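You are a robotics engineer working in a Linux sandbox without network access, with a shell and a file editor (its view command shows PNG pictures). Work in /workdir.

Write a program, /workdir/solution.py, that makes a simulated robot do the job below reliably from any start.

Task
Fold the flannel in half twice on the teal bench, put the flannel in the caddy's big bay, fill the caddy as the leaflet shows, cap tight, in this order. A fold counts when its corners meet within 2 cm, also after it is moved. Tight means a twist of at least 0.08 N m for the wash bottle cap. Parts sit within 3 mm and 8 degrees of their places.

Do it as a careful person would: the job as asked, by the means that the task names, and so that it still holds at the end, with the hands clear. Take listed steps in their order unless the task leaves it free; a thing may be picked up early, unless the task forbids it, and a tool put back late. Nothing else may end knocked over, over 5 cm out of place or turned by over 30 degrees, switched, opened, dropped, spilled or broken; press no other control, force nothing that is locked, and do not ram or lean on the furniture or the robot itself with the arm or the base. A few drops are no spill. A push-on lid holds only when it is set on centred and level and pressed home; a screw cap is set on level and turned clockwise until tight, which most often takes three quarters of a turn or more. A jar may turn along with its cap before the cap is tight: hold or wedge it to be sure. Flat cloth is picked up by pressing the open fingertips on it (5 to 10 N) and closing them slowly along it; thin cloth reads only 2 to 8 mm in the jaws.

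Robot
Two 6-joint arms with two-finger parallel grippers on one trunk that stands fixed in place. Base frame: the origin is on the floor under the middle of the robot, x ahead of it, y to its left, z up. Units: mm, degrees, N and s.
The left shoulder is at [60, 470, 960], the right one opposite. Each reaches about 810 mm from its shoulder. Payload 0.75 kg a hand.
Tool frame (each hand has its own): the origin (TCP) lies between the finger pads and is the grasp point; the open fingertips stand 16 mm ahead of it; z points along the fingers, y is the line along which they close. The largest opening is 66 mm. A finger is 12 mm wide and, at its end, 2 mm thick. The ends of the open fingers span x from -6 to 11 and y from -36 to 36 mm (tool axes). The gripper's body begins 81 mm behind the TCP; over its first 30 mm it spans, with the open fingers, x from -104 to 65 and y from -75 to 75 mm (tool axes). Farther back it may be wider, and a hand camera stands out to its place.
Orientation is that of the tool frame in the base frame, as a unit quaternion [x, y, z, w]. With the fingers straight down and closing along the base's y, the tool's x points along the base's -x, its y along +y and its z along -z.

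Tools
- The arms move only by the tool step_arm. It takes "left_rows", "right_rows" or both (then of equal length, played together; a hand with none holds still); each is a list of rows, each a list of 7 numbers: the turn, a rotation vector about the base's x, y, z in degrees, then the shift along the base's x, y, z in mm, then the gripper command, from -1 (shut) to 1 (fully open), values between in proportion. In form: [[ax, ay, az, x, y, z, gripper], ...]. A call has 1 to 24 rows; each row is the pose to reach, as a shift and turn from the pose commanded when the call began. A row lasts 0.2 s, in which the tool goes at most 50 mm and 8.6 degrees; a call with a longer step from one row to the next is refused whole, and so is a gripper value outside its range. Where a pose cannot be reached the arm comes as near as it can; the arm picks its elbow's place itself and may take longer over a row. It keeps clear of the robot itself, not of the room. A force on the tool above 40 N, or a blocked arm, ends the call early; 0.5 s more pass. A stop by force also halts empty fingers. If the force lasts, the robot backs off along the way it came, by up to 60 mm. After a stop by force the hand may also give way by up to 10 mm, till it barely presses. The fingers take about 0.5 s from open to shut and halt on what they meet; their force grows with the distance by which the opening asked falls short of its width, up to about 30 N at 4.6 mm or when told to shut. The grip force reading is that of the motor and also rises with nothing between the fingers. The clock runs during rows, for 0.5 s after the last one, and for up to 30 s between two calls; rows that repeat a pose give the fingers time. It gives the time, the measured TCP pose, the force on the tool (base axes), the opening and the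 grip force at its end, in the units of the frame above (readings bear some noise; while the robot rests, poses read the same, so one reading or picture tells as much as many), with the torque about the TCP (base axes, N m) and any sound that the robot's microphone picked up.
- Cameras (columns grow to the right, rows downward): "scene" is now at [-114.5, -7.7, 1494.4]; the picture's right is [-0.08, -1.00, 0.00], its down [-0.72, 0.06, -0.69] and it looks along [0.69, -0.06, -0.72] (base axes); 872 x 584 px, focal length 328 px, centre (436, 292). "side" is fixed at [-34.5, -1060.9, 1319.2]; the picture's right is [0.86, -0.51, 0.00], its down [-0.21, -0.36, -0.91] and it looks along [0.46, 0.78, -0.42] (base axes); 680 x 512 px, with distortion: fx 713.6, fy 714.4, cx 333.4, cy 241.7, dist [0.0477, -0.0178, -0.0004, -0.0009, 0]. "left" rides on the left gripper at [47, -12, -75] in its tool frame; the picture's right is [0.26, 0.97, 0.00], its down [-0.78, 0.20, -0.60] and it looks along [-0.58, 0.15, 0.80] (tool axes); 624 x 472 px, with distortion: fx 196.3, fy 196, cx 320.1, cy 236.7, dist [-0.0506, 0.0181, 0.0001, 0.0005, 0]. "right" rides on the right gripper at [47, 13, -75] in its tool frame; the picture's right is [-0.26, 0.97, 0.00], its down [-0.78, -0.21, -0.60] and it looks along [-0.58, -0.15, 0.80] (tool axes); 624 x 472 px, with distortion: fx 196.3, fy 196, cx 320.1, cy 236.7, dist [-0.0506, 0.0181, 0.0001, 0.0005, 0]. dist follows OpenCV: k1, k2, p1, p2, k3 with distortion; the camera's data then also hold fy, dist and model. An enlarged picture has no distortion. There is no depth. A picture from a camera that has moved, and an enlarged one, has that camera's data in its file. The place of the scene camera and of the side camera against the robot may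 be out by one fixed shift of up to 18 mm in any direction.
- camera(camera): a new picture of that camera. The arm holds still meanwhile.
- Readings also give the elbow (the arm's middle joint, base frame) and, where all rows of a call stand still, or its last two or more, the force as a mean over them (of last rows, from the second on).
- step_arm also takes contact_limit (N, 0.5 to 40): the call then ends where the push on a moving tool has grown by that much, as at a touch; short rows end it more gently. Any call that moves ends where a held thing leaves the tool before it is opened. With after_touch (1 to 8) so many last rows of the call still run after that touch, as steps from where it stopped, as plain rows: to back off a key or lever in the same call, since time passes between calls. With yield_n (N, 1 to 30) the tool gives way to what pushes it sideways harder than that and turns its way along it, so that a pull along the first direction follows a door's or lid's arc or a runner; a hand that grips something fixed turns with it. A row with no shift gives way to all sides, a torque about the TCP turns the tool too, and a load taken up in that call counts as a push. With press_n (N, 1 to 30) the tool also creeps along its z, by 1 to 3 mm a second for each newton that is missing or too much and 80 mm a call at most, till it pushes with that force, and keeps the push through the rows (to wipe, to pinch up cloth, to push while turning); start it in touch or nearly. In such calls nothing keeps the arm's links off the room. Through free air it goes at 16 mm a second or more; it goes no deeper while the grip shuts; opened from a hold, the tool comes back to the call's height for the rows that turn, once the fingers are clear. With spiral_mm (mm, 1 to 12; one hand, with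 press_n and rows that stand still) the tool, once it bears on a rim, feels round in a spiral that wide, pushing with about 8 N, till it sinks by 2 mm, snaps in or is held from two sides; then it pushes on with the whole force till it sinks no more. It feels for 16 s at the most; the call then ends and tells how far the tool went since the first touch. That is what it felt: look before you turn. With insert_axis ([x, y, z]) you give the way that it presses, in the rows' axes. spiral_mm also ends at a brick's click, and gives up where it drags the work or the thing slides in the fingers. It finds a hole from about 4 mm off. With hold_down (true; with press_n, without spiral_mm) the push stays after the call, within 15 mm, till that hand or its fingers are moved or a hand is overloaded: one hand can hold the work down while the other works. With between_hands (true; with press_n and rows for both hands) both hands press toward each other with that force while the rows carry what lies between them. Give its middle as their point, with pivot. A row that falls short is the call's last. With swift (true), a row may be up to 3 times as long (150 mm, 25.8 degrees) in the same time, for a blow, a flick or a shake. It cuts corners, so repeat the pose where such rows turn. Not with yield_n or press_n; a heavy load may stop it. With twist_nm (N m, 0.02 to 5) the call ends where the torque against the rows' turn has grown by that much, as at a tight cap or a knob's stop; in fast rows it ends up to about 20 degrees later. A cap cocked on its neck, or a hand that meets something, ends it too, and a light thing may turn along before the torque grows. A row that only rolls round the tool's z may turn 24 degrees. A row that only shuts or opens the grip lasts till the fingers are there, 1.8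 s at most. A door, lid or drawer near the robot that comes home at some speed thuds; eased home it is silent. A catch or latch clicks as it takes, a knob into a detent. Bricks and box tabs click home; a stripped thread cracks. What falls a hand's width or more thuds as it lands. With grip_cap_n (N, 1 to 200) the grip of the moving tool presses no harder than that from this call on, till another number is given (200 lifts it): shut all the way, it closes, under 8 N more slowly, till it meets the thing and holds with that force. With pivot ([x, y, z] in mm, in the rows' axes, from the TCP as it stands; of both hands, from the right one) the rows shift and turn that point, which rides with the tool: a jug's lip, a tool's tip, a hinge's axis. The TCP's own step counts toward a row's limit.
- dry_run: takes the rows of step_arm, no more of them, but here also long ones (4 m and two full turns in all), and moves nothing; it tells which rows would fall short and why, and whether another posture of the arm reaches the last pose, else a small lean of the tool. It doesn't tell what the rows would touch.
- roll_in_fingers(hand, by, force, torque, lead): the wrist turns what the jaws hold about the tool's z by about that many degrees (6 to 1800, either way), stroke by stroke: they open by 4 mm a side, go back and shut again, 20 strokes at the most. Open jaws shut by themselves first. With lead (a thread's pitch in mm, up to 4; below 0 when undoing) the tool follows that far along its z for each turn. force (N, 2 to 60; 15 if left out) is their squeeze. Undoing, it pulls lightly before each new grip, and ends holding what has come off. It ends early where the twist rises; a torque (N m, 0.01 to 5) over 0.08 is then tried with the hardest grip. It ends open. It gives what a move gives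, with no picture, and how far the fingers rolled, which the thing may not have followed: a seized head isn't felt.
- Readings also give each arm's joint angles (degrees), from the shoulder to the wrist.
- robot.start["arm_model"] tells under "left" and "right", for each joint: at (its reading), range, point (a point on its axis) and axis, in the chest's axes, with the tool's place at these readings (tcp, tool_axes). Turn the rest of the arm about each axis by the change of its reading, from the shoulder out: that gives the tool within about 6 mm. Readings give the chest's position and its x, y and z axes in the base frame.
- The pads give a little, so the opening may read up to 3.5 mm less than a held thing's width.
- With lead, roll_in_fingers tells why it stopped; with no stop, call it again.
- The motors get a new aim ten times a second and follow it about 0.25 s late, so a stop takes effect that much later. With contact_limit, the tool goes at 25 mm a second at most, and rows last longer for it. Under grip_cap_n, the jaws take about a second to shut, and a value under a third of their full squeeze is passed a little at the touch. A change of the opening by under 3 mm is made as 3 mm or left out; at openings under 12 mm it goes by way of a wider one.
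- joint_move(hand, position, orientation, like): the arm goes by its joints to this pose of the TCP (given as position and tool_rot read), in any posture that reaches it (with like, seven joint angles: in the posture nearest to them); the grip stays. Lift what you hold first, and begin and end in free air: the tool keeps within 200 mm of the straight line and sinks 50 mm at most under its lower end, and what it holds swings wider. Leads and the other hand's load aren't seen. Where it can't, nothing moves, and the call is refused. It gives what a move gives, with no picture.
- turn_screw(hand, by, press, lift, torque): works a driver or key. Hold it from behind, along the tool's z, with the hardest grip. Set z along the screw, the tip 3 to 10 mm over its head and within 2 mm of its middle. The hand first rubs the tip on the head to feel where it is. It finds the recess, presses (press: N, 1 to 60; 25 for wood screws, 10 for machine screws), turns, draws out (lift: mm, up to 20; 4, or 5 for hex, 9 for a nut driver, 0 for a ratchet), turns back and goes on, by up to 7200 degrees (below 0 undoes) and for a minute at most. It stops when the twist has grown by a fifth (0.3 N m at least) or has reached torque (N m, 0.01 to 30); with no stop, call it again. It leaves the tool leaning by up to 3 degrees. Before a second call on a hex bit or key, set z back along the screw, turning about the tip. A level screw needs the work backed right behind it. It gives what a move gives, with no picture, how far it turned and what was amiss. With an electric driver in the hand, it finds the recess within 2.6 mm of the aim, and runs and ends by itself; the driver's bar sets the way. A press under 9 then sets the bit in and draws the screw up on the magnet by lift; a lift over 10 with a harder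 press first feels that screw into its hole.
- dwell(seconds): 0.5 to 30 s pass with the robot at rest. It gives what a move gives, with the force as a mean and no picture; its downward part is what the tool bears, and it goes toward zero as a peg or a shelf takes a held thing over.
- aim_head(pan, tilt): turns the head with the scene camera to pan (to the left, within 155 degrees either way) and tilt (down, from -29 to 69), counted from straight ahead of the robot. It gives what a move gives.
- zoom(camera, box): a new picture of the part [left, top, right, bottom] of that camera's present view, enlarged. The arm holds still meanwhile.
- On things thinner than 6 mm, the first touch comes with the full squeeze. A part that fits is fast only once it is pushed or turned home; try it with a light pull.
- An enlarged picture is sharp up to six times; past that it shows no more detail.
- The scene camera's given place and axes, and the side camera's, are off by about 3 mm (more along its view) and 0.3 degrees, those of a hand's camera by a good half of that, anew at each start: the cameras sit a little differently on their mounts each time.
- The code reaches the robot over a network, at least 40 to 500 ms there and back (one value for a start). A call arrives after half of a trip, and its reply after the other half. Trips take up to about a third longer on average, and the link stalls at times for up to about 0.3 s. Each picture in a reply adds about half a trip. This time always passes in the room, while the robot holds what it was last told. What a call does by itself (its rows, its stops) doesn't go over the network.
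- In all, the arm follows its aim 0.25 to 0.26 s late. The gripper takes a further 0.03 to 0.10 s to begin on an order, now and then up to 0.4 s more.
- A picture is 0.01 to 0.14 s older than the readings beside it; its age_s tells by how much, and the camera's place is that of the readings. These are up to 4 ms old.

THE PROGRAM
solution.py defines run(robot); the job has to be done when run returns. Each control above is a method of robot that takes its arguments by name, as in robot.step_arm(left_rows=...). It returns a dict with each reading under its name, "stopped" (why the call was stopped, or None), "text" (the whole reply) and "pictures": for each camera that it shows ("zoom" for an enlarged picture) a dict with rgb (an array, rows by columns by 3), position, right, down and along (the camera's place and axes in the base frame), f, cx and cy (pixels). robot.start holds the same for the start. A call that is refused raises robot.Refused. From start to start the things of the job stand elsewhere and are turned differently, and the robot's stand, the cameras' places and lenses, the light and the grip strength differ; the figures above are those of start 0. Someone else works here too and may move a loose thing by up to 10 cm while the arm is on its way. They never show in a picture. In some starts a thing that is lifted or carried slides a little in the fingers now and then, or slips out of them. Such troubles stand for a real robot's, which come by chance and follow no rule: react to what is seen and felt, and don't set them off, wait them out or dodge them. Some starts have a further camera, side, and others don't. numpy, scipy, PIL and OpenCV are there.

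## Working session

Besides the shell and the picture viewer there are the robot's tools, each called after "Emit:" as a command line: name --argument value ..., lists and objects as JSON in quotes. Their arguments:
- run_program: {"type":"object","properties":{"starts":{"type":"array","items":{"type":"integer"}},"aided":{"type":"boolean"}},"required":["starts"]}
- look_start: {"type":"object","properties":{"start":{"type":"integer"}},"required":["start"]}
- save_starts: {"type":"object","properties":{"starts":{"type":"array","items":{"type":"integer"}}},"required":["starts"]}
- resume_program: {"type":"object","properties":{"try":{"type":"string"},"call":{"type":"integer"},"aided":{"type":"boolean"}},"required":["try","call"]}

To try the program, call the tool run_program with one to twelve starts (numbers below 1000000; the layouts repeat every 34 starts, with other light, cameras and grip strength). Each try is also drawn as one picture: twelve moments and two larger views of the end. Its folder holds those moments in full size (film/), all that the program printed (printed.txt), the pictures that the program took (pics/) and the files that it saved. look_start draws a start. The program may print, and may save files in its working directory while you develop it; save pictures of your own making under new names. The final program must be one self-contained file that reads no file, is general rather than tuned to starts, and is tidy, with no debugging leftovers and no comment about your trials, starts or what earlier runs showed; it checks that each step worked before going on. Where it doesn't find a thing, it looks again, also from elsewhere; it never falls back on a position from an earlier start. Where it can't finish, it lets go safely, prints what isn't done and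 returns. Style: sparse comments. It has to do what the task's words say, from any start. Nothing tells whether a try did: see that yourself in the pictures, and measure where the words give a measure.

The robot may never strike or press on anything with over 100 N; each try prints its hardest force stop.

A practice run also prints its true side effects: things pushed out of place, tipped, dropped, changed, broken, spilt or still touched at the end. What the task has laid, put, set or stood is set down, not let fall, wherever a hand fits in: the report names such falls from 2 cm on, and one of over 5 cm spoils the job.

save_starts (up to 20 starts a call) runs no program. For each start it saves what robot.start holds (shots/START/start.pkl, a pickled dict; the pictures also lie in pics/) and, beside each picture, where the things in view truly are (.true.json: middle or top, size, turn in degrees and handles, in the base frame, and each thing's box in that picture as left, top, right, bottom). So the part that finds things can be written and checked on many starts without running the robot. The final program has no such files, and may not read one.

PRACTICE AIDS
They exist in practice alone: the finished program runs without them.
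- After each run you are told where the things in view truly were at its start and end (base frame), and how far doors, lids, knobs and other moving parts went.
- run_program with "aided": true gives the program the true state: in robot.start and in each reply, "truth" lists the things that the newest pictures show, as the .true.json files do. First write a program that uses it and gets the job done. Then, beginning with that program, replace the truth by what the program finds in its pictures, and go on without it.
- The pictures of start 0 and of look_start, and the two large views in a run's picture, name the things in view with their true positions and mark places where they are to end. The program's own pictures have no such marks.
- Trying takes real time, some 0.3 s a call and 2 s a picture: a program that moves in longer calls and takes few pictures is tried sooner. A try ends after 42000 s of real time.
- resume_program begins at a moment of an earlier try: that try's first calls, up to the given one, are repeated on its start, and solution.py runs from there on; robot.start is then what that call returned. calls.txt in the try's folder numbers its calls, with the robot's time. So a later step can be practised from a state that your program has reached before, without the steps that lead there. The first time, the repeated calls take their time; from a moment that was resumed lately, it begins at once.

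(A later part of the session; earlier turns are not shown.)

View /workdir/tmp/a.png

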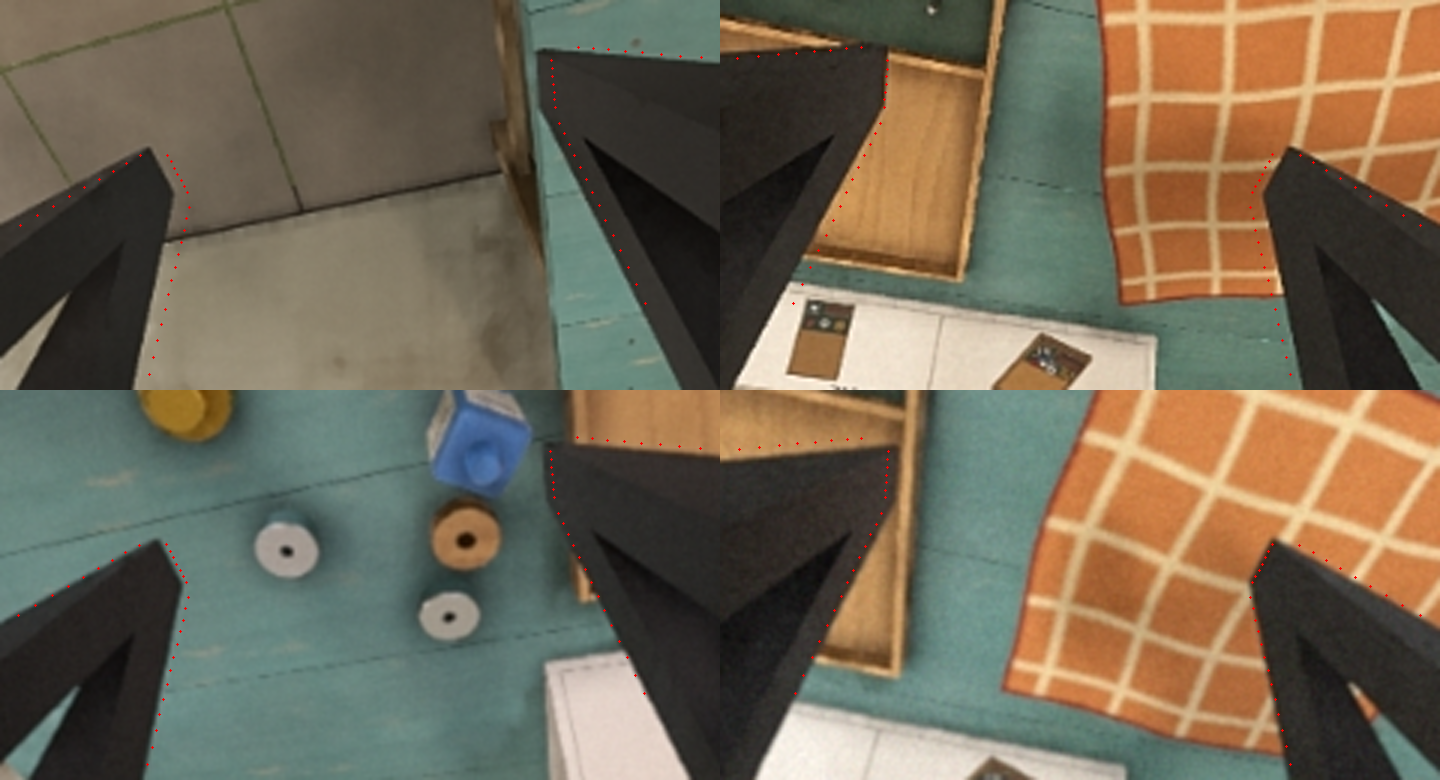

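```bash
cd /workdir && ls && wc -l src/* dev/* exp/*
```

```text
build.py
dev
exp
mont.py
pics
runs
shots
solution.py
src
start0
tmp
tools_m.py
  206 src/a_geom.py
  239 src/b_arm.py
  201 src/c_fit.py
   91 src/m_bench.py
    2 src/y_job.py
  145 dev/ba.pkl
   45 dev/ba.py
   16 dev/em.py
   34 dev/em2.py
  129 dev/geo0.py
   62 dev/harness.py
   17 dev/kin0.py
   26 dev/lib.py
   14 dev/ov.py
   23 dev/t1.py
   13 dev/t2.py
    8 dev/t3.py
   12 dev/t4.py
   13 dev/t5.py
   35 dev/t6.py
   14 exp/c1.py
   18 exp/common.py
   14 exp/e1.py
   23 exp/e2.py
   22 exp/e3.py
 1422 total
```

```bash
cd /workdir && cat src/a_geom.py src/b_arm.py
```

```text
import cv2
import numpy as np
from scipy import ndimage

BENCH = 740.0
UP = np.array([0.0, 0.0, 1.0])
DEG = np.pi / 180


class Trouble(Exception):
    """A step did not work out."""


# ---------------------------------------------------------------- geometry

def vec(*values):
    return np.array(values, float)


def norm(v):
    return float(np.linalg.norm(v))


def unit(v):
    v = np.asarray(v, float)
    return v / (np.linalg.norm(v, axis=-1, keepdims=True) + 1e-12)


def wrap(angle, period=360.0):
    return (angle + period / 2) % period - period / 2


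def heading(v):
    return float(np.degrees(np.arctan2(v[1], v[0])))


def toward(degrees):
    return vec(np.cos(degrees * DEG), np.sin(degrees * DEG), 0)


def rot(rotvec):
    return cv2.Rodrigues(np.asarray(rotvec, float).reshape(3, 1))[0]


def rotvec_of(R):
    v = vec(R[2, 1] - R[1, 2], R[0, 2] - R[2, 0], R[1, 0] - R[0, 1]) / 2
    cos = (np.trace(R) - 1) / 2
    if cos < -0.99:
        return cv2.Rodrigues(np.ascontiguousarray(R))[0].ravel()
    return unit(v) * np.arctan2(norm(v), cos)


def square_up(R):
    u, _, vt = np.linalg.svd(np.asarray(R, float))
    return u @ vt


def pose(p=(0, 0, 0), R=None):
    T = np.eye(4)
    T[:3, 3] = p
    if R is not None:
        T[:3, :3] = R
    return T


def flat_pose(x, y, yaw=0.0, z=BENCH):
    return pose((x, y, z), rot(UP * yaw * DEG))


def inv(T):
    return pose(-T[:3, :3].T @ T[:3, 3], T[:3, :3].T)


def apply(T, points):
    return np.asarray(points, float) @ T[:3, :3].T + T[:3, 3]


def nudged(T, d):
    """T shifted by d[:3] and turned about its own origin by d[3:], both in the outer axes."""
    return pose(T[:3, 3] + d[:3], rot(d[3:]) @ T[:3, :3])


def shifted(T, d):
    return pose(T[:3, 3] + d, T[:3, :3])


def gap(A, B):
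    """The nudge that takes B to A."""
    return np.r_[A[:3, 3] - B[:3, 3], rotvec_of(A[:3, :3] @ B[:3, :3].T)]


def lever(arm):
    """Carries a nudge about one point over to a point that lies at arm from it."""
    M = np.eye(6)
    M[:3, 3:] = [[0, arm[2], -arm[1]], [-arm[2], 0, arm[0]], [arm[1], -arm[0], 0]]
    return M


def spread(shift, turn):
    return np.diag(np.r_[np.ones(3) * shift, np.ones(3) * turn * DEG] ** 2)


def tilt_of(T):
    return float(np.degrees(np.arccos(np.clip(T[2, 2], -1, 1))))


def hand_pose(p, facing, lean=0.0, lean_to=None):
    """Fingers down with the camera looking toward facing; the tips lean out toward lean_to."""
    R = rot(UP * facing * DEG) @ np.diag([-1.0, 1.0, -1.0])
    way = toward(facing if lean_to is None else lean_to)
    return pose(p, rot(np.cross(way, UP) * lean * DEG) @ R)


class View:
    """A picture with its camera."""

    def __init__(self, picture):
        self.rgb = np.asarray(picture["rgb"])
        axes = np.column_stack([picture["right"], picture["down"], picture["along"]])
        self.T = self.told = pose(picture["position"], square_up(axes))
        self.f = vec(picture["f"], picture.get("fy", picture["f"]))
        self.c = vec(picture["cx"], picture["cy"]) - 0.5
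        self.dist = np.array(picture.get("dist", [0.0] * 5), float)
        self.size = vec(self.rgb.shape[1], self.rgb.shape[0])
        self.hidden = np.zeros(self.rgb.shape[:2], bool)

    @property
    def eye(self):
        return self.T[:3, 3]

    def _bend(self, x, y):
        k1, k2, p1, p2, k3 = self.dist
        r2 = np.minimum(x * x + y * y, 6.0)
        return (1 + r2 * (k1 + r2 * (k2 + r2 * k3)),
                2 * p1 * x * y + p2 * (r2 + 2 * x * x), p1 * (r2 + 2 * y * y) + 2 * p2 * x * y)

    def project(self, points):
        X = (np.asarray(points, float) - self.eye) @ self.T[:3, :3]
        z = np.maximum(X[..., 2], 0.02 * np.linalg.norm(X, axis=-1) + 1e-6)
        x, y = X[..., 0] / z, X[..., 1] / z
        g, dx, dy = self._bend(x, y)
        return np.stack([x * g + dx, y * g + dy], -1) * self.f + self.c

    def rays(self, pixels):
        d = (np.asarray(pixels, float) - self.c) / self.f
        x, y = d[..., 0], d[..., 1]
        for _ in range(8 if self.dist.any() else 0):
            g, dx, dy = self._bend(x, y)
            x, y = (d[..., 0] - dx) / g, (d[..., 1] - dy) / g
        return unit(np.stack([x, y, np.ones_like(x)], -1) @ self.T[:3, :3].T)

    def on_plane(self, pixels, z):
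        D = self.rays(pixels)
        return self.eye + D * ((z - self.eye[2]) / np.minimum(D[..., 2], -1e-3))[..., None]

    def sees(self, pixels, margin=5):
        inside = ((pixels >= margin) & (pixels <= self.size - 1 - margin)).all(-1)
        at = np.clip(pixels, 0, self.size - 1).round().astype(int)
        return inside & ~self.hidden[at[..., 1], at[..., 0]]

    def hide(self, points, grow=3):
        """Marks what lies behind the convex hull of these points as not to be used."""
        hull = cv2.convexHull(np.clip(self.project(points), -3000, 3000).round().astype(np.int32))
        mask = np.zeros(self.hidden.shape, np.uint8)
        cv2.fillConvexPoly(mask, hull, 1)
        if grow:
            cv2.polylines(mask, [hull], True, 1, 2 * grow)
        self.hidden = self.hidden | (mask > 0)


class Plan:
    """A level grid over the bench: rows run along x, columns along y."""

    def __init__(self, low, high, step):
        self.low, self.step = np.asarray(low, float)[:2], step
        self.shape = tuple(np.ceil((np.asarray(high)[:2] - self.low) / step).astype(int) + 1)
        self.xy = self.world(np.stack(np.indices(self.shape), -1))

    def world(self, cells):
        return self.low + np.asarray(cells, float) * self.step

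    def cells(self, points):
        return (np.asarray(points, float)[..., :2] - self.low) / self.step

    def warp(self, view, z, image=None):
        """The picture laid out on the plane at height z, and where it is valid."""
        pixels = view.project(np.dstack([self.xy, np.full(self.shape, float(z))]))
        image = view.rgb if image is None else image
        flat = cv2.remap(image, pixels.astype(np.float32), None, cv2.INTER_LINEAR,
                         borderMode=cv2.BORDER_REPLICATE)
        return flat.astype(np.float32), view.sees(pixels, 1)

    def fill(self, polygon):
        mask = np.zeros(self.shape, np.uint8)
        cv2.fillPoly(mask, [(self.cells(polygon)[:, ::-1] * 16).round().astype(np.int32)], 1, shift=4)
        return mask > 0


def box_corners(low, high):
    return np.array([[x, y, z] for x in (low[0], high[0]) for y in (low[1], high[1])
                     for z in (low[2], high[2])], float)


def ring(radius, z, count=24):
    a = np.arange(count) * 2 * np.pi / count
    return np.stack([radius * np.cos(a), radius * np.sin(a), np.full(count, float(z))], 1)
# ---------------------------------------------------------------- arms

JOINTS = [0, 1, 3, 4, 5, 6]
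REACH = 597.0
WRIST = 200.0
TIP = 16.0
OPEN = 66.0
# Unknowns of an arm: joint zeros, foot shift and turn, camera mount shift and turn, sag.
DOUBT = np.r_[[2 * DEG] * 6, 11, 11, 5, [0.35 * DEG] * 3, [2.0] * 3, [0.3 * DEG] * 3, [0.3 * DEG] * 2]


class Arm:
    """One arm, moved in the bench's frame. It learns how its readings differ from where it truly is."""

    def __init__(self, robot, side):
        self.robot, self.side, self.reply = robot, side, robot.start
        model = robot.start["arm_model"][side]
        chest = np.array(robot.start["chest position"], float)
        self.home = np.radians(model["at"])[JOINTS]
        self.limits = np.radians(model["range"])[JOINTS]
        self.points = np.array(model["point"], float)[JOINTS] + chest
        self.axes = unit(np.array(model["axis"], float)[JOINTS])
        self.tool = pose(np.array(model["tcp"]) + chest, square_up(np.array(model["tool_axes"]).T))
        self.shoulder = self.points[1]
        self.error = np.zeros(len(DOUBT))
        self.error_cov = np.diag(DOUBT ** 2)
        self.sightings = []
        self.grip = 1.0
        self._take(robot.start)
        self.mount = inv(self.read) @ View(robot.start["pictures"][side]).told
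        self.command, self.aim, self.goal = None, self.T, self.q
        self.trend, self.bias = np.zeros(6), np.zeros(6)

    def _chain(self, q):
        R, t = np.eye(3), np.zeros(3)
        points, axes = np.zeros((6, 3)), np.zeros((6, 3))
        for j in range(6):
            points[j], axes[j] = R @ self.points[j] + t, R @ self.axes[j]
            turn = rot(axes[j] * (q[j] - self.home[j]))
            R, t = turn @ R, turn @ (t - points[j]) + points[j]
        T = pose(t, R) @ self.tool
        return T, np.r_[np.cross(axes, T[:3, 3] - points).T, axes.T], points

    def _true(self, q, error=None):
        e = self.error if error is None else error
        T, J, points = self._chain(q)
        out = [norm((points[4] - points[j])[:2]) / 500 for j in (1, 2)]
        T, J, _ = self._chain(q + e[:6] + np.r_[0, e[18:20] * out, 0, 0, 0])
        foot = pose(self.shoulder + e[6:9], rot(e[9:12])) @ pose(-self.shoulder)
        return foot @ T, J

    def _solve(self, T, q, forward):
        for _ in range(30):
            now, J = forward(q)[:2]
            miss = gap(T, now) * vec(1, 1, 1, 200, 200, 200)
            if norm(miss) < 0.01:
                break
            J = J * vec(1, 1, 1, 200, 200, 200)[:, None]
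            step = np.linalg.solve(J.T @ J + 4 * np.eye(6), J.T @ miss)
            q = q + step * min(1, 0.4 / np.abs(step).max())
            q[2] = max(q[2], 19 * DEG)
        return q

    def _take(self, reply):
        self.reply = reply
        x, y, z, w = unit(self.value("tool_rot"))
        R = rot(unit(vec(x, y, z)) * 2 * np.arctan2(norm(vec(x, y, z)), w))
        self.read = pose(self.value("position"), R)
        self.q = self._solve(self.read, np.radians(self.value("joint angles"))[JOINTS], self._chain)

    def value(self, name):
        return np.array(self.reply[f"{self.side}_{name}"], float)

    @property
    def T(self):
        return self._true(self.q)[0] @ inv(self._chain(self.q)[0]) @ self.read

    @property
    def width(self):
        return float(self.value("width"))

    def stretch(self, T):
        """How far beyond comfortable reach this tool pose lies (negative: within)."""
        return norm(apply(T, (0, 0, -WRIST)) - self.shoulder - self.error[6:9]) - REACH

    def bearing(self, p):
        return heading(np.asarray(p)[:2] - self.shoulder[:2])

    def lean_for(self, p, facing, spare=0.0, lean_to=None):
        """The least outward lean of the tool that brings p within reach, or None."""
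        return next((lean for lean in np.arange(0.0, 76.0)
                     if self.stretch(hand_pose(p, facing, lean, lean_to)) <= -spare), None)

    # Seeing

    def _camera(self, q, error):
        return self._true(q, error)[0] @ self.mount @ pose(error[12:15], rot(error[15:18]))

    def _camera_slopes(self, q):
        T = self._camera(q, self.error)
        return T, np.stack([gap(self._camera(q, self.error + d), T) / d.sum()
                            for d in np.diag(DOUBT * 0.01)], 1)

    def camera_cov(self):
        H = self._camera_slopes(self.q)[1]
        return H @ self.error_cov @ H.T + spread(0.5, 0.15)

    def look(self, box=None):
        if box is None:
            picture = self.robot.camera(camera=self.side)["pictures"][self.side]
        else:
            picture = self.robot.zoom(camera=self.side, box=box)["pictures"]["zoom"]
        view = View(picture)
        self.read = view.told @ inv(self.mount)
        self.q = self._solve(self.read, self.q, self._chain)
        view.T = self.T @ self.mount @ pose(self.error[12:15], rot(self.error[15:18]))
        view.tool = self.T
        for side in (-1, 1):
            for part in FINGER:
                view.hide(apply(view.tool, (part + vec(0, self.width / 2, 0)) * vec(1, side, 1)))
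        return view

    def learn(self, camera, cov):
        """Takes in that the camera, at the present joint readings, truly stands at this pose."""
        self.sightings.append((self.q.copy(), camera, np.linalg.inv(cov + spread(0.3, 0.08))))
        for _ in range(3):
            A, b = np.diag(DOUBT ** -2), -self.error / DOUBT ** 2
            for q, seen, weight in self.sightings:
                T, H = self._camera_slopes(q)
                miss = gap(seen, T)
                weight = weight / (1 + (miss @ weight @ miss / 60 if _ else 0))
                A, b = A + H.T @ weight @ H, b + H.T @ weight @ miss
            self.error_cov = np.linalg.inv(A)
            self.error = self.error + self.error_cov @ b
        self.aim = self._true(self.goal)[0]

    # Moving

    def _lead(self, q):
        """How far each joint's command has to lead it: by its sag, and by its friction on the side it moves to."""
        T, _, points = self._chain(q)
        out = norm(((T[:3, 3] + points[4]) / 2 - self.shoulder)[:2])
        low = vec(-0.27, 0.1 - 0.0042 * out, -0.7, -0.15, -0.3, -0.3)
        high = vec(0.27, 0.3 - 0.0014 * out, -0.2, 0.15, 0.2, 0.3)
        return ((high + low) + self.trend * (high - low)) / 2 * DEG + self.bias

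    def sync(self):
        """In free air: sets the commanded pose outright, so that it is known."""
        self.trend, self.bias = np.zeros(6), np.zeros(6)
        T = self._chain(self.q + self._lead(self.q))[0]
        half = rotvec_of(T[:3, :3]) / 2
        quaternion = np.r_[unit(half) * np.sin(norm(half)), np.cos(norm(half))]
        self._take(self.robot.joint_move(hand=self.side, position=T[:3, 3].tolist(), orientation=quaternion.tolist(),
                                         like=self.value("joint angles").tolist()))
        self.command, self.aim, self.goal = T, self.T, self.q

    def _send(self, poses, grip, **options):
        commands, grips = [self.command], []
        for T, g in zip(poses, np.broadcast_to(grip, len(poses))):
            last = commands[-1]
            d = gap(T, last)
            count = int(max(norm(d[:3]) / 49, norm(d[3:]) / (8.4 * DEG))) + 1
            commands += [nudged(last, d * (i + 1) / count) for i in range(count)]
            grips += [g] * count
        for first in range(0, len(grips), 24):
            batch = commands[first + 1:first + 25]
            rows = []
            for T, g in zip(batch, grips[first:]):
                d = gap(T, self.command)
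                rows.append([float(v) for v in (*np.degrees(d[3:]), *d[:3], g)])
            self._take(self.robot.step_arm(**{f"{self.side}_rows": rows}, **options))
            self.command, self.grip = batch[-1], rows[-1][6]
            if self.reply["stopped"]:
                self.command, self.aim, self.goal = self.read.copy(), self.T, self.q
                return self.reply["stopped"]
        return None

    def follow(self, path, width=None, trim=False, **options):
        """Plays tool poses, one a row. With trim, the last move's miss is made up for. Returns why it stopped."""
        q, commands = self.q, []
        for T in path:
            goal = self._solve(T, q, self._true)
            trend = np.clip(self.trend + (goal - q) / (0.08 * DEG), -1, 1)
            if trim and not commands:
                gain = np.where(trend * self.trend > 0, 0.85, 0.45)
                self.bias = np.clip(self.bias + gain * (self.goal - q), -1.5 * DEG, 1.5 * DEG)
            self.bias = self.bias * np.exp(-np.abs(goal - q).max() / (40 * DEG))
            q, self.trend = goal, trend
            aim = q + self._lead(q)
            aim[2] = max(aim[2], 15 * DEG)
            commands.append(self._chain(aim)[0])
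        self.aim, self.goal = path[-1], q
        return self._send(commands, self.grip if width is None else np.clip(width / 33 - 1, -1, 1), **options)

    def go(self, *stops, speed=200.0, **options):
        """Moves in straight lines through these tool poses, easing out at the last."""
        path, last = [], self.aim
        for k, T in enumerate(stops):
            d = gap(T, last)
            count = int(max(norm(d[:3]) / (0.2 * speed), norm(d[3:]) / (min(7.5, speed / 15) * DEG))) + 1
            steps = np.arange(1, count + 1) / count
            if k == len(stops) - 1 and max(norm(d[:3]), 200 * norm(d[3:])) / count > 10:
                steps = np.r_[steps[:-1], 1 - 0.4 / count, 1 - 0.12 / count, 1 - 0.02 / count, 1]
            path += [nudged(last, d * s) for s in steps]
            last = T
        return self.follow(path, **options)

    def swing(self, T, speed=230.0, **options):
        """Moves to T on an arc about the shoulder, so as to stay within reach."""
        hub = pose(self.shoulder * vec(1, 1, 0))
        turn = wrap(self.bearing(T[:3, 3]) - self.bearing(self.aim[:3, 3]))
        count = int(abs(turn) / 20) + 1

        def swung(A, angle):
            return hub @ pose(R=rot(UP * angle * DEG)) @ inv(hub) @ A

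        d = gap(swung(T, -turn), self.aim)
        return self.go(*[swung(nudged(self.aim, d * s), turn * s) for s in np.arange(1, count + 1) / count],
                       speed=speed, **options)

    def settle(self, T, point=(0, 0, 0), within=0.8, depth=1.2, turn=1.0, tries=6):
        """Corrects the pose until this point of the tool lies so near to where T would have it."""
        for left in range(tries, -1, -1):
            now = self.T
            miss, twist = apply(T, point) - apply(now, point), gap(T, now)[3:]
            near = norm(miss[:2]) <= within and abs(miss[2]) <= depth and norm(twist) <= turn * DEG
            note('   settle', miss, twist / DEG)  #dev
            if near or not left:
                return near
            R = rot(twist * np.clip(2 * norm(twist) / (turn * DEG) - 1, 0, 1)) @ now[:3, :3]
            miss[2] *= np.clip(2 * abs(miss[2]) / depth - 1, 0, 1)
            goal = pose(apply(now, point) + miss - R @ np.asarray(point, float), R)
            if self.follow([goal], trim=True):
                return False

    def set_width(self, width, rows=1, **options):
        """Moves the fingers, over so many rows, with the arm still."""
        grips = np.linspace(self.grip, np.clip(width / 33 - 1, -1, 1), rows + 1)[1:]
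        return self._send([self.command] * rows, grips, **options)
```

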